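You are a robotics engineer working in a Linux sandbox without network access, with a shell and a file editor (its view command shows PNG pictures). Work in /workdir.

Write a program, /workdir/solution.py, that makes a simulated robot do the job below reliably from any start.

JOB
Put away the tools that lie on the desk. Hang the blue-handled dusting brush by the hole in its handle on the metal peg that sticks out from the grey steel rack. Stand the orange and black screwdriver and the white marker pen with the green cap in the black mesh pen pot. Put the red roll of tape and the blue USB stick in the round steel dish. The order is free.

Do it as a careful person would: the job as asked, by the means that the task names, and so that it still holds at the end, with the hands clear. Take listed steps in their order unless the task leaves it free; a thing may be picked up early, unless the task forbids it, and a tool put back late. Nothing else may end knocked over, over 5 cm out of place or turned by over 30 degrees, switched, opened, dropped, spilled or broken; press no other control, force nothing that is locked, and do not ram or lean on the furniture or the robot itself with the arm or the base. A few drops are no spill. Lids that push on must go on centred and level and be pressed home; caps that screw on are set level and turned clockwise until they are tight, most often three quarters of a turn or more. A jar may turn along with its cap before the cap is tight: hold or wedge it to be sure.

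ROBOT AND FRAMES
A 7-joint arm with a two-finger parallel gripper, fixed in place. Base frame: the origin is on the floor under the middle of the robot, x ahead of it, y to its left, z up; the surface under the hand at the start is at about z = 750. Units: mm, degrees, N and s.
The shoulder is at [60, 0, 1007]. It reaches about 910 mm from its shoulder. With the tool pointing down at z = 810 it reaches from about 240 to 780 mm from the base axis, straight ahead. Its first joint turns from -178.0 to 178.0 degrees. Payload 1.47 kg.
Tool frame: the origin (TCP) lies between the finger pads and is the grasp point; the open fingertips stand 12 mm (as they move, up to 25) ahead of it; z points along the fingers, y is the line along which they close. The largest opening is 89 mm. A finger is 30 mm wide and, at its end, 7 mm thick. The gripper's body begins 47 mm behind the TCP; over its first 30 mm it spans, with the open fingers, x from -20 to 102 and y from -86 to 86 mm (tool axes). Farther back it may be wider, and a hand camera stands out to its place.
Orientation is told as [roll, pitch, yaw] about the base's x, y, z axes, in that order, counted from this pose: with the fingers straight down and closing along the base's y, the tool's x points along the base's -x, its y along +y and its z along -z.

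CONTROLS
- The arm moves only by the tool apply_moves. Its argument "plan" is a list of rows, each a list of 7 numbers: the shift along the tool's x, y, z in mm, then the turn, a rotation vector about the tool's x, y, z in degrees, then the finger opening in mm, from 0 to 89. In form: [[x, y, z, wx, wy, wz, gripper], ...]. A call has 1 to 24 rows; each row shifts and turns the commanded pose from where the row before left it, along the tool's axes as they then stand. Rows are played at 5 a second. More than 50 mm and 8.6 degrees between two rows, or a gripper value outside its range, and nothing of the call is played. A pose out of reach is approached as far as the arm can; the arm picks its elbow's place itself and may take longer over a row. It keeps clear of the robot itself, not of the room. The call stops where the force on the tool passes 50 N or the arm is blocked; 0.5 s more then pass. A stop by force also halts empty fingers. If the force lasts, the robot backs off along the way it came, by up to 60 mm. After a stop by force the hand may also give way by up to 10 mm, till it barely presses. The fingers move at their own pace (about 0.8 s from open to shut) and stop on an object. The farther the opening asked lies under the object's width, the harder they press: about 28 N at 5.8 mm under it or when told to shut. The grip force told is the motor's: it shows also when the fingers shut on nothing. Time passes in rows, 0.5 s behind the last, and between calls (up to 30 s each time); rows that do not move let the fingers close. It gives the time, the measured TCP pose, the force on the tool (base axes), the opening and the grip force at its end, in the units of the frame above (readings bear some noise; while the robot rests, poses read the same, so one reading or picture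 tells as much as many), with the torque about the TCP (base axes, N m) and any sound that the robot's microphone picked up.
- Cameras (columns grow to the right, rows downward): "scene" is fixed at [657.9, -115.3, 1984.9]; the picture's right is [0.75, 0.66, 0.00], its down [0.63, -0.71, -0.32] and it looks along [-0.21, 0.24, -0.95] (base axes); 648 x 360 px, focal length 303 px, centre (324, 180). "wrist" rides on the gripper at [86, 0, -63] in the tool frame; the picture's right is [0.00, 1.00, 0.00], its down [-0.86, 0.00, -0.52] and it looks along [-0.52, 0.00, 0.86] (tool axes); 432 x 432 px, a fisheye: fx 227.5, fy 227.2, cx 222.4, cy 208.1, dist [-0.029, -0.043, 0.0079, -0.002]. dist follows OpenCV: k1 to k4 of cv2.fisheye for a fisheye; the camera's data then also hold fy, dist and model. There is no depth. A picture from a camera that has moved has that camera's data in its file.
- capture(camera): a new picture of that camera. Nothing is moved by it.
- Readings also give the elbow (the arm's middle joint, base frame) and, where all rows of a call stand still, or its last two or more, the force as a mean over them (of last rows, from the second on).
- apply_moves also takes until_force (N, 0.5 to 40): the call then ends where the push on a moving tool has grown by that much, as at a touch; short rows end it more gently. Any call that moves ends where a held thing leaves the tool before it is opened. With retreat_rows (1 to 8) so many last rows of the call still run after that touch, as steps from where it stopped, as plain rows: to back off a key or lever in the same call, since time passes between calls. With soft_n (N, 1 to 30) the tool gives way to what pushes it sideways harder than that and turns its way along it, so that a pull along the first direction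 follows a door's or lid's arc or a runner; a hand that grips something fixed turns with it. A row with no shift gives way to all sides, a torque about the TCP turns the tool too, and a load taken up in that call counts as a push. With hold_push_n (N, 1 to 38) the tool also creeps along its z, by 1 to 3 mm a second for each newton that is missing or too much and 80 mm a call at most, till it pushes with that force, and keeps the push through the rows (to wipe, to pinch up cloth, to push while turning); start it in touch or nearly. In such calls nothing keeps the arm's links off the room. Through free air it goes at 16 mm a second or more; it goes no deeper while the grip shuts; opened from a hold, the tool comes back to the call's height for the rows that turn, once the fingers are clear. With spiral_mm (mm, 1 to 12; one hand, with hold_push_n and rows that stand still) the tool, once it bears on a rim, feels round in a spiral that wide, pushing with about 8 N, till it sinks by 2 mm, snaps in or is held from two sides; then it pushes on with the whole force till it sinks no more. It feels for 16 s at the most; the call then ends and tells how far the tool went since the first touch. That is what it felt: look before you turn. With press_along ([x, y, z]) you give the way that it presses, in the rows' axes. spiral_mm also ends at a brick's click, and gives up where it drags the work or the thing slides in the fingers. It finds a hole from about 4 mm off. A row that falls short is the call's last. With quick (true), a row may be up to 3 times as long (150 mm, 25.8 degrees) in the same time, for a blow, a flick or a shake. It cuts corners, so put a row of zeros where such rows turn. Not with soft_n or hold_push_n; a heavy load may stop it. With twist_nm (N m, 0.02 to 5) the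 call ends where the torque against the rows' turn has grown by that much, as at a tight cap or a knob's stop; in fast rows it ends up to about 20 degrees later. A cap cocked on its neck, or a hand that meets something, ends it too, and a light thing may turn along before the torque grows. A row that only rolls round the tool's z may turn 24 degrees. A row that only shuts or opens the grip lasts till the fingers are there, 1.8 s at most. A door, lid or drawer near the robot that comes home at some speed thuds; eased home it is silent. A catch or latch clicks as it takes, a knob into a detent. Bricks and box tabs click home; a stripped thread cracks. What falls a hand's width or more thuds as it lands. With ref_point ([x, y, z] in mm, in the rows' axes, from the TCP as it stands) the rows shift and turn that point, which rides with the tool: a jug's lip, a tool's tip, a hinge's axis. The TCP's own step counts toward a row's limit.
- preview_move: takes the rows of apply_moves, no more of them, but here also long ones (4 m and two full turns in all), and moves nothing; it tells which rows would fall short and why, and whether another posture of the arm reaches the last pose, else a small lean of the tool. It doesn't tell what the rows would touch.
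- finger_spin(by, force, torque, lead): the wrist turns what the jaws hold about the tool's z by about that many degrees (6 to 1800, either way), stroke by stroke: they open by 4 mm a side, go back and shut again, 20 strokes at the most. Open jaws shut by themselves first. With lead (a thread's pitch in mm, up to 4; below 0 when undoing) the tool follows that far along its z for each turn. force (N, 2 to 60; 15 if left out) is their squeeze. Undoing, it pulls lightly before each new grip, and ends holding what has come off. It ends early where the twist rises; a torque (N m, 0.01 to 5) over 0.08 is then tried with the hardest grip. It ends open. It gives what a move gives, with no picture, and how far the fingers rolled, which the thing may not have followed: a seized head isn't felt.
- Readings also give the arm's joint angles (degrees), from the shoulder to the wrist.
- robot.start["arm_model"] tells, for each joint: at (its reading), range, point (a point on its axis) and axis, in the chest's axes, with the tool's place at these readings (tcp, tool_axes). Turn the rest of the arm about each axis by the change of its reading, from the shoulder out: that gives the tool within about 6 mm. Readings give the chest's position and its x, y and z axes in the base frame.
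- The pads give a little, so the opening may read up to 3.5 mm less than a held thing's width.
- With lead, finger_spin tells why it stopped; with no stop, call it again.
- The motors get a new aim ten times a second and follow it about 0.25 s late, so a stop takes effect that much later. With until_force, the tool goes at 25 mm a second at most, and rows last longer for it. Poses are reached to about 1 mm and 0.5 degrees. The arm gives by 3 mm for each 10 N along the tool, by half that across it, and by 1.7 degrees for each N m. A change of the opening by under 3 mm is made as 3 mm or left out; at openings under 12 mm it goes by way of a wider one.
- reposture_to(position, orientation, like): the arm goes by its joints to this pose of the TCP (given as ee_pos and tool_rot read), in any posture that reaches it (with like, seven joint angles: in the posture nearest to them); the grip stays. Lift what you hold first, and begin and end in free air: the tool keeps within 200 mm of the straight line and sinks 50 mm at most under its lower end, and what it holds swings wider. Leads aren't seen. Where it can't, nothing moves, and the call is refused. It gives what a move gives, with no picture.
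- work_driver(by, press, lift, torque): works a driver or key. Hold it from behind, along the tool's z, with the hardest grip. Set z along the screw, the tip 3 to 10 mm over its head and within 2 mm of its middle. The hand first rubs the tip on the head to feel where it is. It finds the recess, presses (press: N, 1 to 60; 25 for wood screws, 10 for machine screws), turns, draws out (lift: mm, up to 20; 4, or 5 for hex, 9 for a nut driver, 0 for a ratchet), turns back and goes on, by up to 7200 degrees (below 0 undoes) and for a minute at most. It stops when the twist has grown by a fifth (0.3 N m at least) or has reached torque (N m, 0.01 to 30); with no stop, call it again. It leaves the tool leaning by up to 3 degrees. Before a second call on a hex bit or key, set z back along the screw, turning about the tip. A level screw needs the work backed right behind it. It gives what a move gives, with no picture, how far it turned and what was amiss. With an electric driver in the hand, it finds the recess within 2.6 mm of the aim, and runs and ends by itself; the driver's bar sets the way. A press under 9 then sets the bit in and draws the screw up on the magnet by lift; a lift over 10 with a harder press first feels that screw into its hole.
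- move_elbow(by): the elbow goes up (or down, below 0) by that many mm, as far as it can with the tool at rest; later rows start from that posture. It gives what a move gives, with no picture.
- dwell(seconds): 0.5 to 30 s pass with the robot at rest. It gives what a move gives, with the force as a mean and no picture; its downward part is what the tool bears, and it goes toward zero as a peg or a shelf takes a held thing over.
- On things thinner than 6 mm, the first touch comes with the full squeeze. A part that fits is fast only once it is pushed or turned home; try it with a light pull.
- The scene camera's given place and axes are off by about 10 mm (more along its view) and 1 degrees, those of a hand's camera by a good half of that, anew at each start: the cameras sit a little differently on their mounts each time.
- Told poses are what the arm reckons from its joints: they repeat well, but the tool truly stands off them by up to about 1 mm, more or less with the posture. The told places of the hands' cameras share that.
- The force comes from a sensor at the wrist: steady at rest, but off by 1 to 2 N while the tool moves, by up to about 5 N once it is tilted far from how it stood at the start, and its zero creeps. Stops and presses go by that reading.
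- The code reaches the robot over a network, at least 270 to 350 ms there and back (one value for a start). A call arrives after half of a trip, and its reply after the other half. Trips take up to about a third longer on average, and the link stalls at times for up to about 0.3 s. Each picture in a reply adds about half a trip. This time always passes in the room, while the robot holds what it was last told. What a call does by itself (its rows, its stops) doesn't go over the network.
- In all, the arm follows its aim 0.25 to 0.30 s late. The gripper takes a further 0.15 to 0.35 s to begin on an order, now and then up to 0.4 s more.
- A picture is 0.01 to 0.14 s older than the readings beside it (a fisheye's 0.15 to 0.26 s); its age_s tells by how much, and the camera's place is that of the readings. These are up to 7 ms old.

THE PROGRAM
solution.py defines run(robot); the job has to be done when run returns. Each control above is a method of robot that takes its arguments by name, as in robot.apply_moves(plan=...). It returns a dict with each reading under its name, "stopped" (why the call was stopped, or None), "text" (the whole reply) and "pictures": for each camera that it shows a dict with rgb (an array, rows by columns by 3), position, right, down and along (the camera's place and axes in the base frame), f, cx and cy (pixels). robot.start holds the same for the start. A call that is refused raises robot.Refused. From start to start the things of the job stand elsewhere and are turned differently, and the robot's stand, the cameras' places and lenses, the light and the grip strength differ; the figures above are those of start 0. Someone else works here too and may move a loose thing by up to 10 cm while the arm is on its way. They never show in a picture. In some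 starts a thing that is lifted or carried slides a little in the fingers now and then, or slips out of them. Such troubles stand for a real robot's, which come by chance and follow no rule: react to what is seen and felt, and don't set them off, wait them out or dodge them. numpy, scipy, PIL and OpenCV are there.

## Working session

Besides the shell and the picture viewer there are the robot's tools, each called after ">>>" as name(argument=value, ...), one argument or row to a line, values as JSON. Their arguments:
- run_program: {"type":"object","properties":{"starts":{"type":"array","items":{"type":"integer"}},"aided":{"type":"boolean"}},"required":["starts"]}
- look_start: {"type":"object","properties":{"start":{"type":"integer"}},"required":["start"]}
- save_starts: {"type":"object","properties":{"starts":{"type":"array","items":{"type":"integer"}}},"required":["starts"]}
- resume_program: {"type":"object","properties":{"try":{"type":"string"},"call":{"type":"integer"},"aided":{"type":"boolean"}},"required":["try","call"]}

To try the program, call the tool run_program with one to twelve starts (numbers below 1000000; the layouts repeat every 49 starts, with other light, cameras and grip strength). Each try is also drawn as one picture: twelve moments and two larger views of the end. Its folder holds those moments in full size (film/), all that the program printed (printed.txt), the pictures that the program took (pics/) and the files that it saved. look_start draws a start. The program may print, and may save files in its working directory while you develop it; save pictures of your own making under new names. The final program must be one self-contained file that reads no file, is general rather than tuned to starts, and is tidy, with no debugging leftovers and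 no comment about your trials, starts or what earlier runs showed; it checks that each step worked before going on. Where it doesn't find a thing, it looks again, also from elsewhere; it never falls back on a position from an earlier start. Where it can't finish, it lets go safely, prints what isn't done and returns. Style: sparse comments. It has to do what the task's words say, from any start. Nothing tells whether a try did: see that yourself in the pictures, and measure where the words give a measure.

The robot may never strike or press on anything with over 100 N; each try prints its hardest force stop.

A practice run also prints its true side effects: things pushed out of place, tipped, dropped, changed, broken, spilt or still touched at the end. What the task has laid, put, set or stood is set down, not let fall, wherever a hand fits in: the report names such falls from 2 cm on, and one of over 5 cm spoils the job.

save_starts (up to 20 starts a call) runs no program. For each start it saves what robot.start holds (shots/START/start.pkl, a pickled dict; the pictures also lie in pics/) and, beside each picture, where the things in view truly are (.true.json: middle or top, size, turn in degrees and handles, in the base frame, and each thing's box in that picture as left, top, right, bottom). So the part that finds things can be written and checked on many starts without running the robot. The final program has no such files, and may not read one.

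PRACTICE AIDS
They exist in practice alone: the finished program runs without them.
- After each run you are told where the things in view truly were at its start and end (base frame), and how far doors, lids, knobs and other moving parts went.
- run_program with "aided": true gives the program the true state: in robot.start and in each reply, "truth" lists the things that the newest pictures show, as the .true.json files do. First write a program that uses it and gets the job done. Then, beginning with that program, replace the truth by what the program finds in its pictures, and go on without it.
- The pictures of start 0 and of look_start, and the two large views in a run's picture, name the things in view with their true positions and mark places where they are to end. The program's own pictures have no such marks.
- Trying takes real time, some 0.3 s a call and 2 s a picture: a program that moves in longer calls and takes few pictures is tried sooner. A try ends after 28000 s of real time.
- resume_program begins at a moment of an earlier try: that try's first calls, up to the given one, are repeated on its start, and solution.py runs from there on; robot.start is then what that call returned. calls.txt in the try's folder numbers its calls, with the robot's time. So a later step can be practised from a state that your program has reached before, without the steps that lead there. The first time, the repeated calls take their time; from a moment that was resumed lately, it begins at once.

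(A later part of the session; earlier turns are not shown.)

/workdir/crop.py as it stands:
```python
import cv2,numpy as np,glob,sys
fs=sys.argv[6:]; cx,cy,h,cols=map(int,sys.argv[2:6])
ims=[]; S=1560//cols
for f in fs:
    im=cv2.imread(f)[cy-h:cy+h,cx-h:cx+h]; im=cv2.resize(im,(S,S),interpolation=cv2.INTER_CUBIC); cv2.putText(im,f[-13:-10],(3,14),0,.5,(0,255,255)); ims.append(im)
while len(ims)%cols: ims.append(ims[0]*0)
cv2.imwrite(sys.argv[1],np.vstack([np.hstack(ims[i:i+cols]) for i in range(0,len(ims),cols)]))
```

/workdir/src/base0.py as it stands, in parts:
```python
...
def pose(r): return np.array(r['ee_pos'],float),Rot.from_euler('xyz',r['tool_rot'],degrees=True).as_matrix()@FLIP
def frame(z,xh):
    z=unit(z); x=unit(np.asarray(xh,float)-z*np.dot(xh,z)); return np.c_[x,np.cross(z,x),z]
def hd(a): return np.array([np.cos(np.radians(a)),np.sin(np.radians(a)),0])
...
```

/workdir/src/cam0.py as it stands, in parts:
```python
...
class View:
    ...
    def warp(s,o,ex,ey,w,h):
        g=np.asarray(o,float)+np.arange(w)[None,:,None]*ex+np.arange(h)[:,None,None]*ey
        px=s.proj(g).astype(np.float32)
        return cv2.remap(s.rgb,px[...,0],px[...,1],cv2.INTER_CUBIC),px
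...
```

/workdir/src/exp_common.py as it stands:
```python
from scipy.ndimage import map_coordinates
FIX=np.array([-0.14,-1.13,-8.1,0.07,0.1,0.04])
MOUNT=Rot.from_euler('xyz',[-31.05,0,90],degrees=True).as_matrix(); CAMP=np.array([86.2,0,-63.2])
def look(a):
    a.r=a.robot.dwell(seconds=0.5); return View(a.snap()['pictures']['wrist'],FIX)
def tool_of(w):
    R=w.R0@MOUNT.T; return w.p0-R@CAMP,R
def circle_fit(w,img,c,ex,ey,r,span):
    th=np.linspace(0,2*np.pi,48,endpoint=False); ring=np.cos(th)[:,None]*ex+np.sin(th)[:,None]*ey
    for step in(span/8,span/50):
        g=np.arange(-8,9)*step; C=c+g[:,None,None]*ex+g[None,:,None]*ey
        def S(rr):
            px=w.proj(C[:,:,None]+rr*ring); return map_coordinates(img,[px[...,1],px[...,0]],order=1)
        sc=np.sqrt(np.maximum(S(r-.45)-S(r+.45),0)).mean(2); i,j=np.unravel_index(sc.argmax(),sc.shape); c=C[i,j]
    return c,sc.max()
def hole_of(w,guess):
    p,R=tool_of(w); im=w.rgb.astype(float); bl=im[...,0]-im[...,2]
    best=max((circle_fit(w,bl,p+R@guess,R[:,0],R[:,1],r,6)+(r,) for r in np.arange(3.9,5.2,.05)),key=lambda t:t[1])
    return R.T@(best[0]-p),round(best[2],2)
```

```bash
cd /workdir && cat runs/014_start0/printed.txt | cut -c1-150; python3 crop.py v/a.png 224 160 60 6 runs/014_start0/pics/*.png
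```

```text
{'stopped': 'NoneType', 'text': 'str', 'time': 'float', 'ee_pos': 'list', 'tool_rot': 'list', 'contact_force': 'list', 'mean force': 'list', 'torque':
[-0.05 -5.99  6.34 44.8 ] [ 0.2 -0.1  0.1]
[ 0.02 -1.7   1.85 45.  ] [-2.1  0.2  0.6]
[ 0.17  1.64 -1.26 44.8 ] [-3.3 -0.3 -0.8]
[-0.12  5.6  -5.26 44.8 ] [-3.4 -0.4 -0.9]
[-0.12  9.78 -9.26 44.8 ] [-3.3  0.2 -1.2]
[-1.  0.  0.] 0 [-0.1  9.8 -9.4 44.8] [-0.7  0.2 -0.2] [ 0.02 -0.01 -0.  ] [ 26. -46.  36. 147.  26.  29.   0.]
[0. 0. 1.] 1.5 [  0.3  10.2 -10.7  43.4] [ 1.5 -0.2 -0.2] [-0.02 -0.02  0.01] [ 26. -46.  36. 149.  26.  26.   0.]
[0. 0. 1.] 1.5 [  0.1  10.4 -10.8  41.9] [ 1.  -0.  -0.1] [ 0.02 -0.02  0.01] [ 26. -46.  37. 150.  27.  24.   0.]
[0. 0. 1.] 1.5 [  0.1  10.7 -11.   40.3] [ 0.  -0.9 -3.2] [ 0.01 -0.15  0.  ] [ 26. -46.  38. 151.  27.  21.   1.]
[ 0.  0. -1.] 1.5 [ -0.   10.3 -10.8  38.9] [ 0.7  0.1 -2.1] [ 0.05 -0.22  0.02] [ 27. -46.  38. 152.  28.  18.   0.]
[0. 0. 0.] 1.5 [  0.    9.6 -10.6  37.3] [-0.1  0.1 -4.6] [ 0.   -0.36 -0.02] [ 28. -46.  39. 154.  29.  16.   1.]
[ 0.  0. -1.] 1.5 [  0.    8.6 -10.   35.9] [-1.   0.4 -5.4] [ 0.11 -0.39  0.08] [ 28. -46.  39. 154.  29.  13.   1.]
[ 0.  0. -1.] 1.5 [ 0.2  7.7 -9.6 34.4] [-1.4  0.2 -5.8] [ 0.16 -0.42  0.1 ] [ 28. -46.  40. 156.  30.  11.   1.]
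[ 0.  0. -1.] 1.5 [-0.   6.5 -9.  32.9] [-1.6  0.1 -5.5] [-0.07 -0.41  0.05] [ 28. -46.  40. 157.  30.   8.   1.]
[ 0.  0. -1.] 1.5 [ 0.1  5.6 -8.5 31.4] [-0.6  0.3 -6.1] [ 0.2  -0.4   0.08] [ 29. -46.  41. 158.  30.   5.   1.]
[ 0.  0. -1.] 1.5 [-0.   4.7 -8.1 30. ] [-1.   0.3 -6.9] [ 0.1  -0.48 -0.04] [ 29. -45.  41. 159.  31.   2.   1.]
[ 0.  0. -1.] 1.5 [-0.2  3.9 -7.9 28.4] [-1.5 -0.3 -7.1] [-0.25 -0.53 -0.05] [ 30. -45.  42. 160.  31.  -1.   1.]
[ 0.  0. -1.] 1.5 [ 0.1  2.9 -7.3 27. ] [-1.5  0.2 -7.1] [ 0.02 -0.54  0.03] [ 30. -44.  42. 161.  31.  -4.   1.]
[ 0.  0. -1.] 1.5 [ 0.2  1.9 -7.2 25.5] [-0.6  0.1 -6.9] [ 0.03 -0.53  0.03] [ 30. -43.  43. 161.  32.  -7.   2.]
[ 0.  0. -1.] 1.5 [ 0.2  0.9 -7.  24.2] [-2.4  0.1 -7.8] [ 0.04 -0.59  0.04] [ 30. -42.  44. 162.  32.  -9.   2.]
[ 0.  0. -1.] 1.5 [ 0.  -0.1 -6.7 22.6] [-1.1  0.5 -8.2] [ 0.03 -0.7   0.04] [ 30. -42.  45. 163.  32. -13.   2.]
[ 0.  0. -1.] 1.5 [ 0.4 -1.1 -6.4 21.1] [-0.8  0.5 -8.9] [ 0.04 -0.78  0.05] [ 29. -40.  46. 164.  32. -16.   3.]
[ 0.  0. -1.] 1.5 [-0.  -1.8 -6.4 20. ] [-0.7  0.5 -8.4] [ 0.01 -0.82  0.06] [ 29. -40.  47. 164.  32. -18.   3.]
[ 0.  0. -1.] 1.5 [ 0.1 -3.  -6.3 18.4] [-1.2  0.3 -8.9] [ 0.04 -0.87  0.07] [ 28. -38.  48. 165.  32. -22.   4.]
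[ 0.  0. -1.] 1.5 [ 0.1 -4.3 -6.  17. ] [-1.   0.8 -8.1] [-0.06 -0.89  0.01] [ 27. -37.  50. 165.  32. -25.   5.]
[ 0.  0. -1.] 1.5 [-0.  -4.6 -6.1 15.7] [-0.1  1.1 -9.9] [-0.02 -0.99  0.04] [ 26. -36.  51. 166.  32. -28.   5.]
[ 0.  0. -1.] 1.5 [-0.1 -5.4 -5.8 14.4] [-0.3  0.3 -8.4] [ 0.   -1.07  0.06] [ 25. -35.  52. 166.  32. -31.   6.]
[ 0.  0. -1.] 1.5 [-0.1 -6.5 -6.1 12.9] [ -0.7   0.6 -10.3] [-0.09 -1.24  0.  ] [ 23. -33.  55. 166.  33. -34.   6.]
[ 0.  0. -1.] 1.5 [-0.1 -7.3 -6.1 11.7] [-0.   0.2 -9.2] [-0.   -1.29  0.07] [ 22. -32.  56. 166.  33. -37.   6.]
[ 0.  0. -1.] 1.5 [-0.  -8.2 -6.  10.1] [  0.9   0.1 -10.2] [-0.04 -1.43  0.11] [ 19. -30.  59. 166.  33. -41.   6.]
[ 0.  0. -1.] 1.5 [-0.  -9.4 -5.9  8.8] [  2.    0.4 -10.4] [-0.04 -1.54  0.09] [ 17. -29.  61. 166.  34. -44.   7.]
[ 0.  0. -1.] 1.5 [ -0.2 -10.2  -5.9   7.3] [  1.6   0.9 -12.8] [-0.03 -1.65  0.05] [ 15. -26.  64. 166.  35. -49.   5.]
[ 0.  0. -1.] 1.5 [ -0.3 -11.3  -5.8   5.7] [  2.8   1.  -13.6] [-0.03 -1.72  0.04] [ 12. -24.  68. 166.  35. -53.   5.]
[1. 0. 0.] 0 [ -0.4 -11.3  -5.8   5.7] [  0.8   0.7 -14. ] [-0.02 -1.65  0.06] [ 12. -24.  68. 166.  35. -53.   5.]
[ 0.  0. -1.] 1.5 [ -0.2 -12.3  -6.1   4.3] [  2.6   1.  -14.1] [-0.02 -1.73  0.06] [  8. -22.  71. 166.  36. -57.   4.]
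[1. 0. 0.] 0 [ -0.2 -12.3  -6.1   4.3] [  0.5   0.7 -14.3] [-0.03 -1.69  0.07] [  8. -22.  71. 166.  36. -56.   4.]
[ 0.  0. -1.] 1.5 [ -0.3 -13.6  -6.1   2.6] [  0.4   0.7 -14.6] [-0.05 -1.71  0.06] [  3. -19.  76. 165.  36. -61.   4.]
[ 0.  0. -1.] 1.5 [ -0.4 -14.6  -6.    1.4] [  2.1   1.5 -14.4] [-0.06 -1.73  0.06] [ -1. -17.  81. 165.  36. -64.   3.]
[ 0.  0. -1.] 1.5 [ -0.5 -16.1  -6.   -0.5] [  3.8   1.6 -15.2] [-0.15 -1.72 -0.01] [-19.  -4. 100. 163.  38. -75.  -6.]
[1. 0. 0.] 0 [ -0.5 -16.   -6.   -0.3] [  0.5   1.5 -14.6] [-0.14 -1.63  0.03] [-19.  -4. 100. 163.  38. -75.  -7.]
[ 0.  0. -1.] 0 [ -0.4 -16.   -6.   -0.3] [ -0.3   1.4 -14.1] [-0.11 -1.53  0.05] [-19.  -4. 100. 163.  38. -75.  -7.]
[ 0.  0. -1.] 0 [ -0.4 -16.   -6.   -0.3] [ -0.8   1.2 -11.5] [-0.08 -1.4   0.06] [-19.  -3. 100. 163.  38. -75.  -8.]
[ 0.  0. -1.] 0 [ -0.4 -16.3  -5.7  -0.4] [-1.   1.  -7.8] [-0.09 -1.15  0.06] [-21.  -3. 103. 163.  38. -76.  -8.]
[ 0.  0. -1.] 0 [ -0.3 -16.7  -5.3  -0.4] [-3.5  0.1 -4.7] [-0.07 -0.91  0.07] [-26.  -1. 107. 163.  38. -76.  -9.]
[-1.  0.  0.] 0 [ -0.3 -16.9  -5.3  -0.5] [-1.8  0.1 -4.1] [-0.07 -0.86  0.06] [-26.  -2. 107. 163.  38. -76.  -9.]
[ 0.  0. -1.] 0 [ -0.3 -17.2  -5.   -0.5] [-5.5  0.2 -3.2] [-0.06 -0.78  0.04] [-26.  -2. 107. 163.  38. -76.  -9.]
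[-1.  0.  0.] 0 [ -0.3 -17.4  -5.   -0.7] [-4.2  0.4 -4.7] [-0.06 -0.81  0.07] [-26.  -2. 107. 163.  38. -76.  -8.]
[-1.  0.  0.] 0 [ -0.3 -17.6  -5.1  -0.9] [-1.9  0.5 -4.8] [-0.06 -0.84  0.05] [-26.  -3. 107. 163.  37. -76.  -7.]
[ 0.  0. -1.] 0 [ -0.3 -17.5  -5.   -0.8] [-1.4  0.7 -3.1] [-0.07 -0.75  0.04] [-26.  -3. 107. 163.  38. -76.  -8.]
[ 0.  0. -1.] 0 [ -0.3 -18.   -5.   -0.6] [-2.   0.5  2.5] [-0.09 -0.46  0.05] [-26.  -2. 107. 163.  38. -76.  -9.]
[0. 0. 1.] 0 [ -0.3 -18.2  -4.8  -0.6] [-4.6  0.8  0.2] [-0.07 -0.57  0.05] [-26.  -2. 107. 163.  38. -76.  -9.]
[-1.  0.  0.] 0 [ -0.3 -18.5  -4.7  -0.9] [-2.3  0.8 -2.1] [-0.07 -0.63  0.07] [-26.  -3. 107. 163.  38. -76.  -8.]
[0. 0. 0.] 0 [ -0.3 -18.5  -4.7  -0.9] [-1.8  0.6 -2.1] [-0.08 -0.63  0.06] [-26.  -3. 107. 163.  38. -76.  -8.]
[0. 0. 0.] 0 [ -0.3 -18.5  -4.7  -0.9] [-1.6  0.7 -2.1] [-0.07 -0.64  0.05] [-26.  -3. 107. 163.  38. -76.  -8.]
[0. 0. 0.] 0 [ -0.3 -18.6  -4.7  -0.9] [-1.5  0.8 -2.1] [-0.06 -0.64  0.04] [-26.  -3. 107. 163.  38. -76.  -8.]
[0. 0. 0.] 0 [ -0.3 -18.6  -4.7  -0.9] [-1.3  0.6 -2.2] [-0.07 -0.65  0.05] [-26.  -3. 107. 163.  38. -76.  -8.]
[0. 0. 0.] 0 [ -0.3 -18.7  -4.7  -0.9] [-1.4  0.8 -2.4] [-0.06 -0.63  0.05] [-26.  -3. 107. 163.  38. -76.  -8.]
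[0. 0. 0.] 0 [ -0.3 -18.7  -4.7  -0.9] [-1.3  0.8 -2.4] [-0.06 -0.64  0.06] [-26.  -3. 107. 163.  38. -76.  -8.]
[0. 0. 0.] 0 [ -0.3 -18.7  -4.7  -0.9] [-1.2  0.7 -2.4] [-0.07 -0.64  0.05] [-26.  -3. 107. 163.  38. -76.  -8.]
[0. 0. 0.] 0 [ -0.3 -18.7  -4.6  -0.9] [-1.   0.7 -2.4] [-0.06 -0.64  0.05] [-26.  -3. 107. 163.  38. -76.  -8.]
[0. 0. 0.] 0 [ -0.3 -18.7  -4.6  -0.9] [-1.   0.6 -2.5] [-0.08 -0.66  0.05] [-26.  -3. 107. 163.  38. -76.  -8.]
[0. 0. 0.] 0 [ -0.3 -18.7  -4.6  -0.9] [-1.   0.7 -2.7] [-0.08 -0.65  0.05] [-26.  -3. 107. 163.  38. -76.  -8.]
[0. 0. 0.] 0 [ -0.3 -18.7  -4.6  -0.9] [-1.   0.6 -2.6] [-0.08 -0.64  0.06] [-26.  -3. 107. 163.  38. -76.  -8.]
[0. 0. 0.] 0 [ -0.3 -18.7  -4.6  -0.9] [-0.8  0.7 -2.7] [-0.08 -0.67  0.05] [-26.  -3. 107. 163.  38. -76.  -8.]
[0. 0. 0.] 0 [ -0.3 -18.7  -4.6  -0.9] [-0.7  0.7 -2.7] [-0.07 -0.67  0.06] [-26.  -3. 107. 163.  38. -76.  -8.]
[0. 0. 0.] 0 [ -0.3 -18.7  -4.6  -0.9] [-0.8  0.6 -2.8] [-0.09 -0.66  0.05] [-26.  -3. 107. 163.  38. -76.  -8.]
[0. 0. 0.] 0 [ -0.3 -18.7  -4.6  -0.9] [-0.8  0.7 -2.7] [-0.07 -0.64  0.05] [-26.  -3. 107. 163.  38. -76.  -8.]
[0. 0. 0.] 0 [ -0.3 -18.7  -4.6  -0.9] [-0.7  0.5 -2.8] [-0.09 -0.65  0.06] [-26.  -3. 107. 163.  38. -76.  -8.]
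[0. 0. 0.] 0 [ -0.3 -18.7  -4.6  -0.9] [-0.7  0.6 -2.8] [-0.09 -0.65  0.07] [-26.  -3. 107. 163.  38. -76.  -8.]
[0. 0. 0.] 0 [ -0.3 -18.7  -4.6  -0.9] [-0.6  0.6 -2.8] [-0.08 -0.65  0.05] [-26.  -3. 107. 163.  38. -76.  -8.]
[0. 0. 0.] 0 [ -0.2 -18.7  -4.5  -0.9] [-0.6  0.6 -2.8] [-0.07 -0.65  0.05] [-26.  -3. 107. 163.  38. -76.  -8.]
[0. 0. 0.] 0 [ -0.3 -18.8  -4.5  -0.9] [-0.7  0.7 -2.8] [-0.07 -0.64  0.05] [-26.  -3. 107. 163.  38. -76.  -8.]
[0. 0. 0.] 0 [ -0.3 -18.8  -4.5  -0.9] [-0.7  0.6 -2.8] [-0.08 -0.62  0.05] [-26.  -3. 107. 163.  38. -76.  -8.]
[0. 0. 0.] 0 [ -0.3 -18.8  -4.5  -0.9] [-0.6  0.7 -2.8] [-0.08 -0.65  0.05] [-26.  -3. 107. 163.  38. -76.  -8.]
[0. 0. 0.] 0 [ -0.3 -18.8  -4.5  -0.9] [-0.6  0.6 -2.9] [-0.08 -0.65  0.07] [-26.  -3. 107. 163.  38. -76.  -8.]
```

View /workdir/v/a.png

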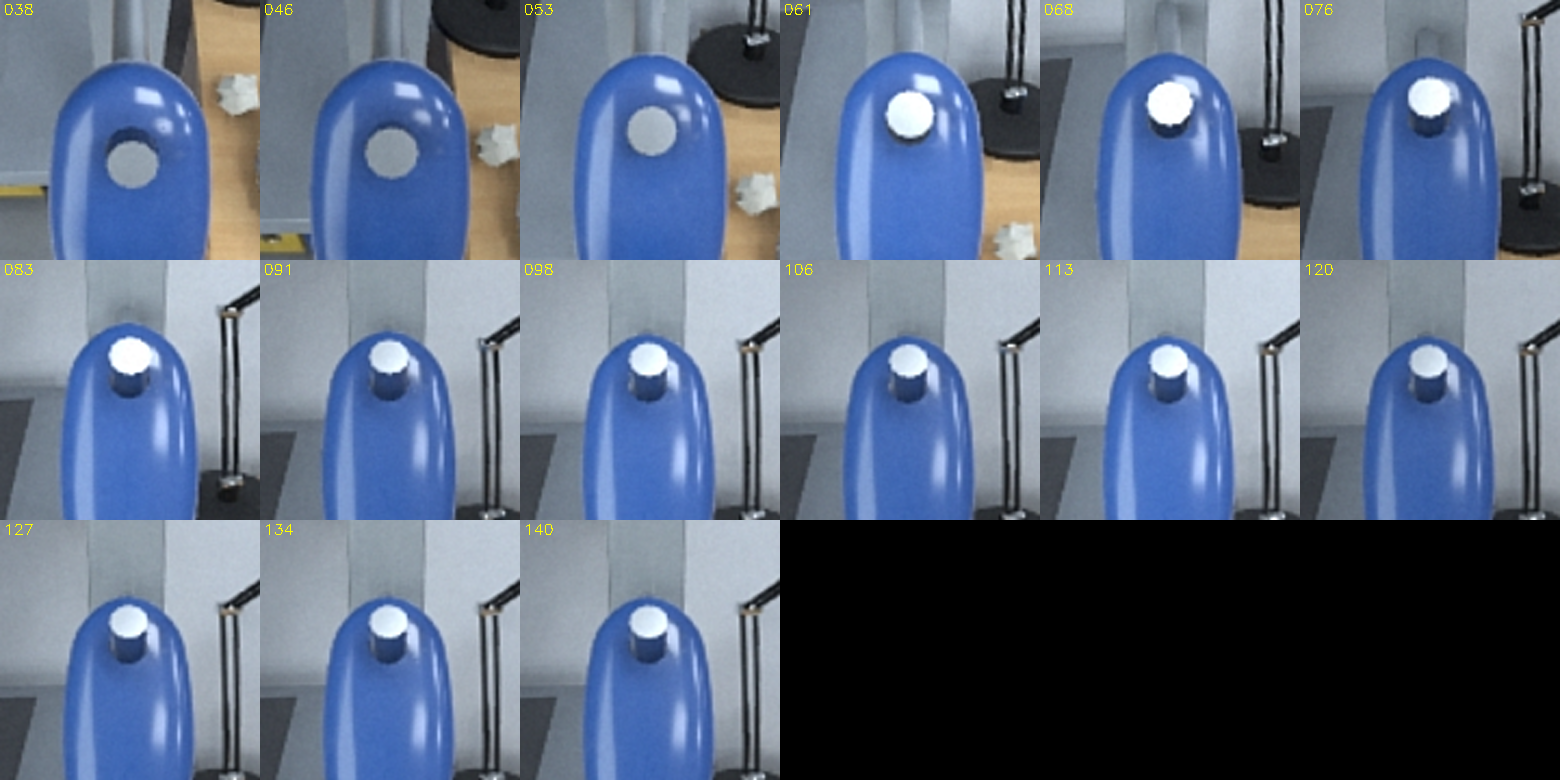

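```bash
cd /workdir && python3 - <<'E'
import pickle,numpy as np
for run in('013','014'):
  L=pickle.load(open(f'runs/{run}_start0/log.pkl','rb'))
  for l in L[:12] if run=='014' else L[::3]:
    t=[t for t in l[2]['truth'] if t['name']=='dusting brush'][0]
    c=np.array(t['centre'])-[332,446,1120]; h=np.array(t['handles'][0])-[332,446,1120]
    print(run,l[4],'v %.1f z %.1f'%((c[0]+c[1])*.7071,c[2]),'handle v %.1f z %.1f'%((h[0]+h[1])*.7071,h[2]),t['tilt'],t['foot_top_z'],t['size'])
E
```

```text
013 [0.1, 45.2, -134.8] v -129.4 z -44.0 handle v -84.1 z 1.0 46 [991.0, 1160.0] [220.0, 51.0, 17.0]
013 [0.1, 45.2, -134.8] v -122.3 z -52.0 handle v -76.4 z -6.0 46 [983.0, 1153.0] [220.0, 51.0, 17.0]
013 [0.1, 45.2, -134.8] v -113.8 z -59.0 handle v -69.3 z -13.0 46 [976.0, 1146.0] [220.0, 51.0, 17.0]
013 [0.2, 45.2, -134.8] v -108.2 z -65.0 handle v -63.6 z -19.0 46 [969.0, 1141.0] [220.0, 51.0, 17.0]
013 [0.1, 45.2, -134.8] v -102.5 z -69.0 handle v -59.4 z -22.0 48 [963.0, 1138.0] [220.0, 51.0, 17.0]
013 [0.2, 45.2, -134.8] v -99.0 z -73.0 handle v -58.0 z -23.0 51 [956.0, 1138.0] [220.0, 51.0, 17.0]
013 [0.1, 45.4, -134.8] v -97.6 z -74.0 handle v -58.0 z -24.0 52 [954.0, 1138.0] [220.0, 51.0, 17.0]
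014 [0.1, 45.2, -134.8] v -105.4 z -67.0 handle v -60.8 z -20.0 48 [966.0, 1140.0] [220.0, 51.0, 17.0]
014 [-0.1, 52.7, -135.4] v -95.5 z -76.0 handle v -56.6 z -24.0 54 [951.0, 1138.0] [220.0, 51.0, 17.0]
014 [0.0, 60.0, -135.1] v -94.0 z -76.0 handle v -56.6 z -25.0 54 [949.0, 1138.0] [220.0, 51.0, 17.0]
014 [0.6, 67.4, -134.4] v -93.3 z -78.0 handle v -55.9 z -25.0 55 [947.0, 1138.0] [220.0, 51.0, 17.0]
014 [-0.1, 74.3, -135.3] v -90.5 z -79.0 handle v -55.2 z -26.0 57 [944.0, 1137.0] [220.0, 51.0, 17.0]
014 [0.0, 81.2, -135.2] v -88.4 z -81.0 handle v -53.7 z -27.0 58 [941.0, 1137.0] [220.0, 51.0, 17.0]
014 [2.2, 85.7, -133.1] v -86.3 z -82.0 handle v -53.0 z -27.0 59 [939.0, 1137.0] [220.0, 51.0, 17.0]
014 [174.4, 89.7, 39.4] v -85.6 z -83.0 handle v -52.3 z -28.0 60 [938.0, 1137.0] [220.0, 51.0, 17.0]
014 [175.4, 89.5, 40.5] v -87.7 z -82.0 handle v -52.3 z -27.0 58 [940.0, 1137.0] [220.0, 51.0, 17.0]
014 [-176.4, 89.4, 48.6] v -87.7 z -81.0 handle v -53.0 z -27.0 58 [941.0, 1137.0] [220.0, 51.0, 17.0]
014 [-177.7, 89.1, 47.3] v -87.7 z -81.0 handle v -53.0 z -27.0 58 [941.0, 1137.0] [220.0, 51.0, 17.0]
014 [-177.6, 89.1, 47.3] v -87.7 z -81.0 handle v -53.0 z -27.0 58 [941.0, 1137.0] [220.0, 51.0, 17.0]
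```

```bash
cd /workdir && cat > src/e9.py <<'E'
def show(robot,tag=''):
    t=[t for t in robot.capture(camera='wrist')['truth'] if t['name']=='dusting brush'][0]
    c=np.array(t['centre'])-[332,446,1120]; v=(c[0]+c[1])*.7071; a=np.radians(t['tilt'])
    print(tag,'centre v %.1f z %.1f'%(v,c[2]),'tilt',t['tilt'],'hole v %.1f z %.1f'%(v+102*np.cos(a),c[2]+102*np.sin(a)),t['foot_top_z'])
def run(robot):
    show(robot)
    robot.apply_moves(plan=[[0,0,0,0,0,0,60]]*3)
    show(robot)
    robot.apply_moves(plan=[[0,0,-20,0,0,0,60]]*3)
    for k in range(4):
        show(robot); robot.dwell(seconds=15)
    robot.apply_moves(plan=[[0,30,-10,3,0,0,60]]*4)
    robot.dwell(seconds=1); show(robot)
E
cat src/base0.py src/e9.py > solution.py
```

```text
(no output)
```

>>> resume_program(
  try="runs/013_start0",
  call=62,
  aided=true,
)

```text
start 0: the program ran to its end; ended at 159 s after 15 calls; force stops 0; side effects: none; picture: runs/015_start0/film.png
truly, at the start (base frame, mm): dusting brush middle [382.0, 142.0, 758.0], turned -45.0 degrees; rack peg top [332.0, 446.0, 1124.0], turned -45.0 degrees; cross screwdriver middle [547.0, -75.0, 765.0], turned -57.0 degrees; pen pot middle [568.0, 102.0, 799.0], turned -159.0 degrees; marker pen middle [740.0, -209.0, 759.0], turned 69.0 degrees; insulating tape middle [635.0, -15.0, 759.0], turned 80.0 degrees; steel parts dish middle [534.0, 371.0, 771.0], turned -45.0 degrees; usb stick middle [513.0, 173.0, 754.0], turned 22.0 degrees
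truly, at the end (base frame, mm): dusting brush middle [261.0, 376.0, 1048.0], turned -136.0 degrees; rack peg top [332.0, 446.0, 1124.0], turned -45.0 degrees; cross screwdriver middle [547.0, -75.0, 765.0], turned -57.0 degrees; pen pot middle [568.0, 102.0, 799.0], turned -159.0 degrees; marker pen middle [740.0, -209.0, 759.0], turned 69.0 degrees; insulating tape middle [635.0, -15.0, 759.0], turned 80.0 degrees; steel parts dish middle [534.0, 371.0, 771.0], turned -45.0 degrees; usb stick middle [513.0, 173.0, 754.0], turned 22.0 degrees; flat screwdriver middle [311.0, 637.0, 1295.0], turned -45.0 degrees
 centre v -105.4 z -67.0 tilt 47 hole v -35.8 z 7.6 [967.0, 1139.0]
 centre v -99.7 z -72.0 tilt 52 hole v -36.9 z 8.4 [956.0, 1140.0]
 centre v -99.7 z -72.0 tilt 52 hole v -36.9 z 8.4 [956.0, 1140.0]
 centre v -99.7 z -72.0 tilt 52 hole v -36.9 z 8.4 [956.0, 1140.0]
 centre v -99.7 z -72.0 tilt 52 hole v -36.9 z 8.4 [956.0, 1140.0]
 centre v -99.7 z -72.0 tilt 52 hole v -36.9 z 8.4 [956.0, 1140.0]
 centre v -99.7 z -72.0 tilt 52 hole v -36.9 z 8.4 [956.0, 1140.0]
```

View /workdir/runs/015_start0/film.png

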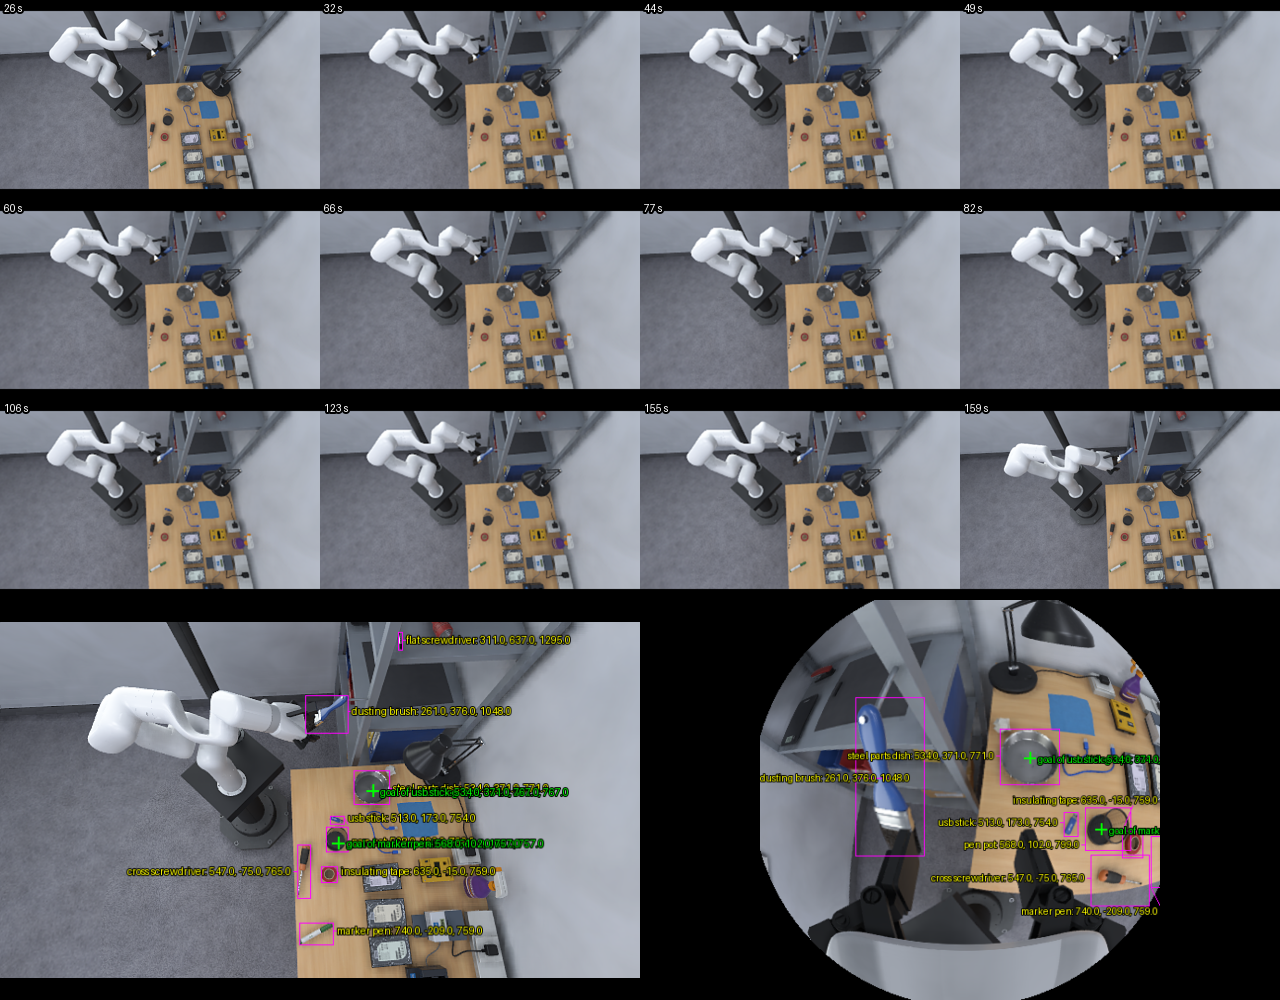

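```bash
cd /workdir && cat > src/e9.py <<'E'
def show(robot,tag=''):
    t=[t for t in robot.capture(camera='wrist')['truth'] if t['name']=='dusting brush'][0]
    c=np.array(t['centre'])-[332,446,1120]; v=(c[0]+c[1])*.7071; a=np.radians(t['tilt'])
    print(tag,'centre v %.1f z %.1f'%(v,c[2]),'tilt',t['tilt'],'hole v %.1f z %.1f'%(v+102*np.cos(a),c[2]+102*np.sin(a)),t['foot_top_z'])
def run(robot):
    robot.apply_moves(plan=[[0,0,0,0,0,0,60]]*3)
    robot.apply_moves(plan=[[0,0,-20,0,0,0,60]]*2+[[31,0.4,0,0,0,0,11]]*2+[[0,0,0,0,0,0,11]]*4)
    ref=[0,0,54.]
    r=robot.apply_moves(plan=[[0,0,0,0,4,0,11]]*2+[[0,0,0,0,0,0,11]]*4,ref_point=ref); F0=np.array(r['contact_force']); T0=np.array(r['torque'])
    def rep(r,tag):
        p,R=pose(r); d=p+R@[0,0,25]-[332,446,1120]
        show(robot,f"{tag} pitch {np.degrees(np.arcsin(-R[2,2])):.1f} tip {(d[0]+d[1])*.7071:.1f} {d[2]:.1f} F {(R.T@(r['contact_force']-F0)).round(1)} T {(R.T@(r['torque']-T0))[1]:.2f} w {r['grip_width']}")
    r=robot.apply_moves(plan=[[0,0,3,0,0,0,11]]*12,until_force=4); rep(r,'touch')
    for push in(10,20,30):
        for k in range(3):
            for w in(4,-4):
                r=robot.apply_moves(plan=[[0,0,0,0,w,0,11]]*3+[[0,0,0,0,0,0,11]]*3,ref_point=[0,0,25],hold_push_n=push); rep(r,f'{push} {w}')
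    robot.apply_moves(plan=[[0,0,-20,0,0,0,11]]*3); show(robot)
E
cat src/base0.py src/e9.py > solution.py
```

```text
(no output)
```

>>> resume_program(
  try="runs/013_start0",
  call=62,
  aided=true,
)

```text
start 0: the program ran to its end; ended at 142 s after 43 calls; force stops 0; side effects: none; picture: runs/016_start0/film.png
truly, at the start (base frame, mm): dusting brush middle [382.0, 142.0, 758.0], turned -45.0 degrees; rack peg top [332.0, 446.0, 1124.0], turned -45.0 degrees; cross screwdriver middle [547.0, -75.0, 765.0], turned -57.0 degrees; pen pot middle [568.0, 102.0, 799.0], turned -159.0 degrees; marker pen middle [740.0, -209.0, 759.0], turned 69.0 degrees; insulating tape middle [635.0, -15.0, 759.0], turned 80.0 degrees; steel parts dish middle [534.0, 371.0, 771.0], turned -45.0 degrees; usb stick middle [513.0, 173.0, 754.0], turned 22.0 degrees
truly, at the end (base frame, mm): dusting brush middle [265.0, 385.0, 1040.0], turned -139.0 degrees; rack peg top [332.0, 446.0, 1124.0], turned -45.0 degrees; cross screwdriver middle [547.0, -75.0, 765.0], turned -57.0 degrees; pen pot middle [568.0, 102.0, 799.0], turned -159.0 degrees; marker pen middle [740.0, -209.0, 759.0], turned 69.0 degrees; insulating tape middle [635.0, -15.0, 759.0], turned 80.0 degrees; steel parts dish middle [534.0, 371.0, 771.0], turned -45.0 degrees; usb stick middle [513.0, 173.0, 754.0], turned 22.0 degrees; flat screwdriver middle [311.0, 637.0, 1295.0], turned -45.0 degrees; torch middle [389.0, 714.0, 1302.0], turned -33.0 degrees
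v -36.2 z 8.4 [956.0, 1139.0]
10 4 pitch 24.8 tip -40.9 12.1 F [ 0.7  1.1 -9.3] T -0.16 w 11.3 centre v -95.5 z -76.0 tilt 54 hole v -35.5 z 6.5 [951.0, 1137.0]
10 -4 pitch 36.9 tip -38.3 10.1 F [-2.1  0.5 -9.5] T -0.20 w 11.3 centre v -94.8 z -76.0 tilt 54 hole v -34.8 z 6.5 [951.0, 1138.0]
10 4 pitch 24.7 tip -41.1 11.9 F [  1.5   1.  -10.4] T -0.16 w 11.3 centre v -94.8 z -76.0 tilt 54 hole v -34.8 z 6.5 [950.0, 1138.0]
10 -4 pitch 36.8 tip -38.8 10.0 F [ -1.3   0.7 -10.2] T -0.20 w 11.3 centre v -94.8 z -76.0 tilt 54 hole v -34.8 z 6.5 [950.0, 1138.0]
10 4 pitch 24.8 tip -41.2 11.9 F [  0.4   1.  -13.6] T -0.23 w 11.3 centre v -94.8 z -77.0 tilt 54 hole v -34.8 z 5.5 [949.0, 1138.0]
10 -4 pitch 36.6 tip -38.9 9.7 F [ -1.4   0.9 -10.4] T -0.17 w 11.3 centre v -94.8 z -76.0 tilt 54 hole v -34.8 z 6.5 [949.0, 1138.0]
20 4 pitch 24.9 tip -41.0 11.1 F [  0.3   1.7 -19.5] T -0.33 w 11.6 centre v -94.0 z -77.0 tilt 54 hole v -34.1 z 5.5 [948.0, 1138.0]
20 -4 pitch 37.0 tip -38.4 9.7 F [ -3.8   1.7 -19.8] T -0.33 w 11.6 centre v -94.0 z -77.0 tilt 54 hole v -34.1 z 5.5 [948.0, 1138.0]
20 4 pitch 24.7 tip -40.4 11.2 F [  1.1   2.1 -20. ] T -0.27 w 11.6 centre v -92.6 z -78.0 tilt 55 hole v -34.1 z 5.6 [947.0, 1138.0]
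20 -4 pitch 36.7 tip -37.9 9.6 F [ -3.1   2.  -20.8] T -0.35 w 11.6 centre v -92.6 z -78.0 tilt 55 hole v -34.1 z 5.6 [947.0, 1138.0]
20 4 pitch 24.5 tip -40.6 11.4 F [  2.4   1.9 -20.3] T -0.23 w 8.1 centre v -91.9 z -78.0 tilt 55 hole v -33.4 z 5.6 [946.0, 1137.0]
20 -4 pitch 36.7 tip -38.0 10.0 F [-1.1  0.  -2.2] T -0.04 w 10.7 centre v -93.3 z -78.0 tilt 55 hole v -34.8 z 5.6 [947.0, 1138.0]
30 4 pitch 25.2 tip -39.7 11.4 F [ -2.4   3.  -28.8] T -0.47 w 11.9 centre v -91.9 z -79.0 tilt 56 hole v -34.9 z 5.6 [945.0, 1137.0]
30 -4 pitch 37.2 tip -37.2 9.8 F [ -9.5   2.2 -31.3] T -0.59 w 11.6 centre v -91.9 z -79.0 tilt 56 hole v -34.9 z 5.6 [945.0, 1137.0]
30 4 pitch 24.9 tip -39.7 11.7 F [ -1.2   3.3 -29.5] T -0.47 w 8.7 centre v -90.5 z -79.0 tilt 56 hole v -33.5 z 5.6 [944.0, 1137.0]
30 -4 pitch 37.0 tip -37.0 10.2 F [ -7.2   2.6 -29.7] T -0.50 w 8.4 centre v -90.5 z -79.0 tilt 56 hole v -33.5 z 5.6 [945.0, 1137.0]
30 4 pitch 24.5 tip -39.3 11.9 F [ -0.3   3.6 -30.8] T -0.45 w 8.4 centre v -89.8 z -80.0 tilt 57 hole v -34.2 z 5.5 [943.0, 1137.0]
30 -4 pitch 37.1 tip -36.4 10.0 F [ -6.6   4.2 -31.4] T -0.55 w 8.1 centre v -89.8 z -80.0 tilt 56 hole v -32.8 z 4.6 [944.0, 1137.0]
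 centre v -90.5 z -80.0 tilt 56 hole v -33.5 z 4.6 [944.0, 1137.0]
```

```bash
cd /workdir && cat > src/e9.py <<'E'
def show(robot,tag=''):
    t=[t for t in robot.capture(camera='wrist')['truth'] if t['name']=='dusting brush'][0]
    c=np.array(t['centre'])-[332,446,1120]; v=(c[0]+c[1])*.7071; a=np.radians(t['tilt'])
    print(tag,'| tilt',t['tilt'],'hole %.1f %.1f'%(v+102*np.cos(a),c[2]+102*np.sin(a)))
    return t['tilt']
def run(robot):
    r=robot.dwell(seconds=0.5); F0=np.array(r['contact_force']); T0=np.array(r['torque'])
    def rep(r,tag):
        p,R=pose(r); d=p+R@[0,0,17]-[332,446,1120]
        return show(robot,f"{tag} pitch {np.degrees(np.arcsin(-R[2,2])):.1f} pivot {(d[0]+d[1])*.7071:.1f} {d[2]:.1f} F {(R.T@(r['contact_force']-F0)).round(1)} T {(R.T@(r['torque']-T0)).round(2)} w {r['grip_width']} {r['stopped']}")
    H=np.array([332-34*.7071,446-34*.7071,1125])
    for push in(5,5,10,10,10,15,15,15,20,20,20,20):
        p,R=pose(r); ref=R.T@(H-p); ref[1]=0.8
        rows=[[0,0,0,0,0,4*s,0] for s in(1,1,-1,-1,-1,-1,1,1)*2]+[[0,0,0,0,0,0,0]]*3
        r=robot.apply_moves(plan=rows,ref_point=list(map(float,ref)),hold_push_n=push); tilt=rep(r,f'{push}')
        p,R=pose(r); w=tilt-(90-np.degrees(np.arcsin(-R[2,2])))-2; Fx=(R.T@(r['contact_force']-F0))[0]
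        r=robot.apply_moves(plan=[[float(np.clip(Fx/5,-2,2)),0,0,0,float(np.clip(w,-8,8)),0,0]]+[[0,0,0,0,0,0,0]]*3,ref_point=[0,0,17])
        if tilt>80: break
    robot.apply_moves(plan=[[0,0,0,0,0,0,60]]*3)
    robot.apply_moves(plan=[[0,0,-20,0,0,0,60]]*3); show(robot)
E
cat src/base0.py src/e9.py > solution.py
```

```text
(no output)
```

>>> resume_program(
  try="runs/013_start0",
  call=62,
  aided=true,
)

```text
start 0: the program ran to its end; ended at 172 s after 40 calls; force stops 0; side effects: none; picture: runs/017_start0/film.png
truly, at the start (base frame, mm): dusting brush middle [382.0, 142.0, 758.0], turned -45.0 degrees; rack peg top [332.0, 446.0, 1124.0], turned -45.0 degrees; cross screwdriver middle [547.0, -75.0, 765.0], turned -57.0 degrees; pen pot middle [568.0, 102.0, 799.0], turned -159.0 degrees; marker pen middle [740.0, -209.0, 759.0], turned 69.0 degrees; insulating tape middle [635.0, -15.0, 759.0], turned 80.0 degrees; steel parts dish middle [534.0, 371.0, 771.0], turned -45.0 degrees; usb stick middle [513.0, 173.0, 754.0], turned 22.0 degrees
truly, at the end (base frame, mm): dusting brush middle [317.0, 431.0, 1020.0], turned -142.0 degrees; rack peg top [332.0, 446.0, 1124.0], turned -45.0 degrees; cross screwdriver middle [547.0, -75.0, 765.0], turned -57.0 degrees; pen pot middle [568.0, 102.0, 799.0], turned -159.0 degrees; marker pen middle [740.0, -209.0, 759.0], turned 69.0 degrees; insulating tape middle [635.0, -15.0, 759.0], turned 80.0 degrees; steel parts dish middle [534.0, 371.0, 771.0], turned -45.0 degrees; usb stick middle [513.0, 173.0, 754.0], turned 22.0 degrees; flat screwdriver middle [311.0, 637.0, 1295.0], turned -45.0 degrees; torch middle [389.0, 714.0, 1302.0], turned -33.0 degrees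; paper ball middle [548.0, 496.0, 768.0]
5 pitch 44.7 pivot -74.3 -42.0 F [ 1.8  0.2 -2.3] T [-0.01  0.01  0.01] w 25.5 None | tilt 53 hole -34.8 5.5
5 pitch 39.0 pivot -72.6 -43.5 F [-0.7  0.6 -4. ] T [-0.03 -0.01  0.04] w 25.5 None | tilt 54 hole -34.1 5.5
10 pitch 37.9 pivot -70.2 -45.4 F [-3.4  0.7 -9.8] T [-0.11  0.08  0.01] w 25.5 None | tilt 56 hole -33.5 5.6
10 pitch 35.8 pivot -69.3 -46.6 F [ -2.3   0.5 -10.8] T [-0.09  0.11  0.01] w 25.5 None | tilt 57 hole -33.5 5.5
10 pitch 34.9 pivot -68.3 -47.6 F [ -2.5   2.1 -11.4] T [-0.07  0.11 -0.01] w 25.5 None | tilt 58 hole -33.6 5.5
15 pitch 33.8 pivot -66.6 -48.9 F [ -2.3   2.3 -15. ] T [ 0.07  0.18 -0.15] w 25.2 None | tilt 60 hole -33.9 5.3
15 pitch 32.2 pivot -64.7 -50.1 F [ -0.8   2.4 -12.3] T [ 0.04  0.21 -0.06] w 25.2 None | tilt 61 hole -33.3 5.2
15 pitch 30.9 pivot -63.2 -51.3 F [ -0.4   1.5 -14.2] T [-0.31  0.15 -0.09] w 25.2 None | tilt 62 hole -33.4 5.1
20 pitch 29.7 pivot -59.4 -53.0 F [ -1.5   3.7 -19.2] T [-0.1   0.28 -0.11] w 25.2 None | tilt 64 hole -31.7 3.7
20 pitch 27.9 pivot -54.6 -55.6 F [  1.1   5.  -19.9] T [-0.06  0.37 -0.19] w 25.2 None | tilt 68 hole -32.5 3.6
20 pitch 23.5 pivot -46.3 -58.6 F [  2.3   3.2 -18.7] T [ 0.    0.5  -0.11] w 25.2 None | tilt 73 hole -29.6 3.5
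20 pitch 18.6 pivot -20.0 -62.2 F [12.4  0.6 -9.1] T [-0.05  0.6   0.07] w 25.2 None | tilt 84 hole -16.2 2.4
 | tilt 89 hole -19.4 2.0
```

```bash
cd /workdir && cat runs/010_start0/printed.txt | cut -c1-200 | tail -14; cat > t9.py <<'E'
import pickle,numpy as np,cv2
from scipy.spatial.transform import Rotation as Rot
exec(open('src/base0.py').read()); exec(open('src/cam0.py').read()); exec(open('src/exp_common.py').read())
tip=np.array([299.33,412.18,1139.42]); v=hd(45); R=frame(v-Z,Z)
ims=[]
for run,idx in(('010',[1,2,3]),('013',[9,10,12,15])):
    L=pickle.load(open(f'runs/{run}_start0/log.pkl','rb'))
    for i in idx:
        w=View(L[i][2]['pictures']['wrist'],FIX)
        im,_=w.warp(tip+12*R[:,0]-12*R[:,1],R[:,1]/12,-R[:,0]/12,289,289); im=im.copy()
        cv2.circle(im,(144,144),48,(255,0,0),1); ims.append(im)
        best=max((circle_fit(w,w.rgb.astype(float).sum(2) if run=='010' else w.rgb[...,0]*1.,tip,R[:,0],R[:,1],r,4)+(r,) for r in np.arange(3.4,4.6,.03)),key=lambda t:t[1])
        print(run,i,R.T@(best[0]-tip),best[1:],R.T@(w.p-tip))
ims.append(ims[0]*0)
cv2.imwrite('v/a.png',np.vstack([np.hstack(ims[:4]),np.hstack(ims[4:])])[...,::-1])
E
python3 t9.py
```

```text
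t 12.6 p [388.7 205.9 999.9] err [-0.02 -0.09 -0.1 ] rot 0.42 q [47.7, -17.5, -14.2, 128.8, -4.3, 68.3, -99.6] F [-0.1, -0.2, -1.0] w 25.5 []
t 16.0 p [ 388.5  205.8 1099.8] err [-0.22 -0.19 -0.2 ] rot 0.35 q [27.8, -49.1, 0.3, 153.6, 22.0, 33.5, -30.4] F [-0.6, 0.1, -0.6] w 25.5 []
t 17.6 p [ 256.7  313.2 1148.8] err [-0.27  0.07 -0.62] rot 0.23 q [28.9, -59.1, 23.8, 147.2, 23.5, 44.6, -4.9] F [-0.1, 0.2, -0.6] w 25.5 []
t 18.6 p [ 270.4  340.  1120.7] err [ 0.5  -0.2  -0.44] rot 0.37 q [28.0, -52.6, 28.0, 148.1, 25.0, 37.0, -4.3] F [-0.4, 0.3, -0.8] w 25.5 []
(array([60.95,  1.15, 12.  ]), np.float64(3.9))
[ 1.1 -0.4  0. ] 7.45343147344929
t 21.7 p [ 236.2  349.1 1103.7] err [0.01 0.18 0.24] rot 0.26 q [30.3, -56.6, 32.5, 151.3, 26.8, 36.5, 0.6] F [-0.3, 0.1, -0.6] w 25.5 []
(array([61.85,  0.85, 12.  ]), np.float64(4.1))
[ 1.7 -0.1  0. ] 4.554014102353164
t 24.6 p [ 226.8  383.3 1121.1] err [-0.68  0.67 -0.04] rot 0.43 q [26.9, -51.9, 36.9, 144.1, 25.3, 37.9, 4.3] F [-0.2, 0.2, -0.3] w 25.5 []
(array([61.7,  1.3, 12. ]), np.float64(4.1))
[1.4 0.2 0. ] 8.6672557842588
tip [ 299.33  412.18 1139.42] [ 1.63 -0.09 -1.23] [array([-0.1 , -0.38]), array([0.01, 0.22]), array([0.09, 0.18])]
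t 27.6 p [ 252.3  364.3 1116.8] err [ 0.61 -0.12 -0.09] rot 0.25 q [27.7, -51.6, 32.8, 147.1, 25.4, 35.4, 0.0] F [-0.3, -0.1, -0.8] w 25.5 []
010 1 [-0.24  0.08 -0.  ] (np.float64(12.984701713249704), np.float64(3.9399999999999964)) [  28.58   30.49 -107.77]
010 2 [ 0.16 -0.08 -0.  ] (np.float64(7.962310615571757), np.float64(3.879999999999997)) [   3.86    0.77 -108.02]
010 3 [ 0.08 -0.    0.  ] (np.float64(15.10808393421064), np.float64(3.9099999999999966)) [  28.69  -30.17 -107.66]
013 9 [-0.24 -0.08 -0.  ] (np.float64(8.573837285006624), np.float64(3.9399999999999964)) [ 28.26  -0.97 -73.43]
013 10 [-0.   -0.26 -0.  ] (np.float64(9.08588428944545), np.float64(3.9399999999999964)) [ 28.61  -1.4  -70.39]
013 12 [-0.16 -0.08  0.  ] (np.float64(9.053386842366587), np.float64(3.969999999999996)) [ 29.03  -1.12 -68.42]
013 15 [-0.26 -0.16  0.  ] (np.float64(9.131819585733226), np.float64(3.9399999999999964)) [ 28.87  -1.19 -65.75]
```

View /workdir/v/a.png

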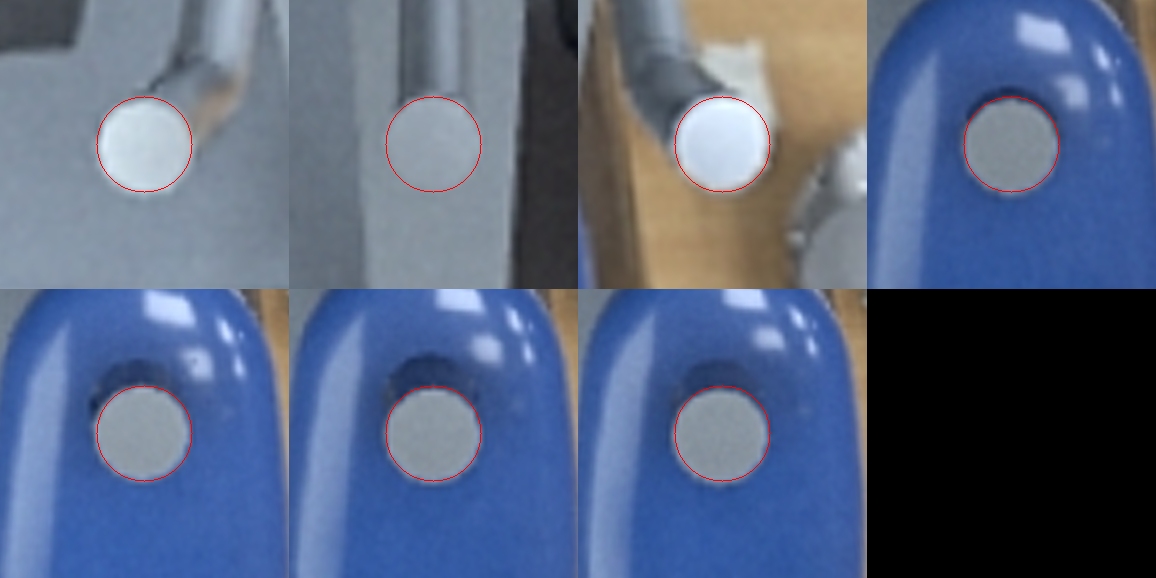

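```bash
cd /workdir && cat > t9.py <<'E'
import pickle,numpy as np,cv2
from scipy.spatial.transform import Rotation as Rot
exec(open('src/base0.py').read()); exec(open('src/cam0.py').read()); exec(open('src/exp_common.py').read())
tip=np.array([299.33,412.18,1139.42]); v=hd(45); R=frame(v-Z,Z)
ims=[]
for run,idx in(('013',range(0,10)),):
    L=pickle.load(open(f'runs/{run}_start0/log.pkl','rb'))
    for i in idx:
        w=View(L[i][2]['pictures']['wrist'],FIX)
        im,_=w.warp(tip+9*R[:,0]-9*R[:,1],R[:,1]/17,-R[:,0]/17,307,307); im=(255*(im/255.)**.6).astype(np.uint8)
        for t in np.arange(0,6.28,.3): cv2.circle(im,(int(153+68*np.cos(t)),int(153+68*np.sin(t))),1,(255,0,0),-1)
        cv2.putText(im,'%.1f'%(R.T@(w.p-tip))[2],(3,14),0,.5,(255,255,0)); ims.append(im)
cv2.imwrite('v/a.png',np.vstack([np.hstack(ims[:5]),np.hstack(ims[5:])])[...,::-1])
E
python3 t9.py
```

```text
(no output)
```

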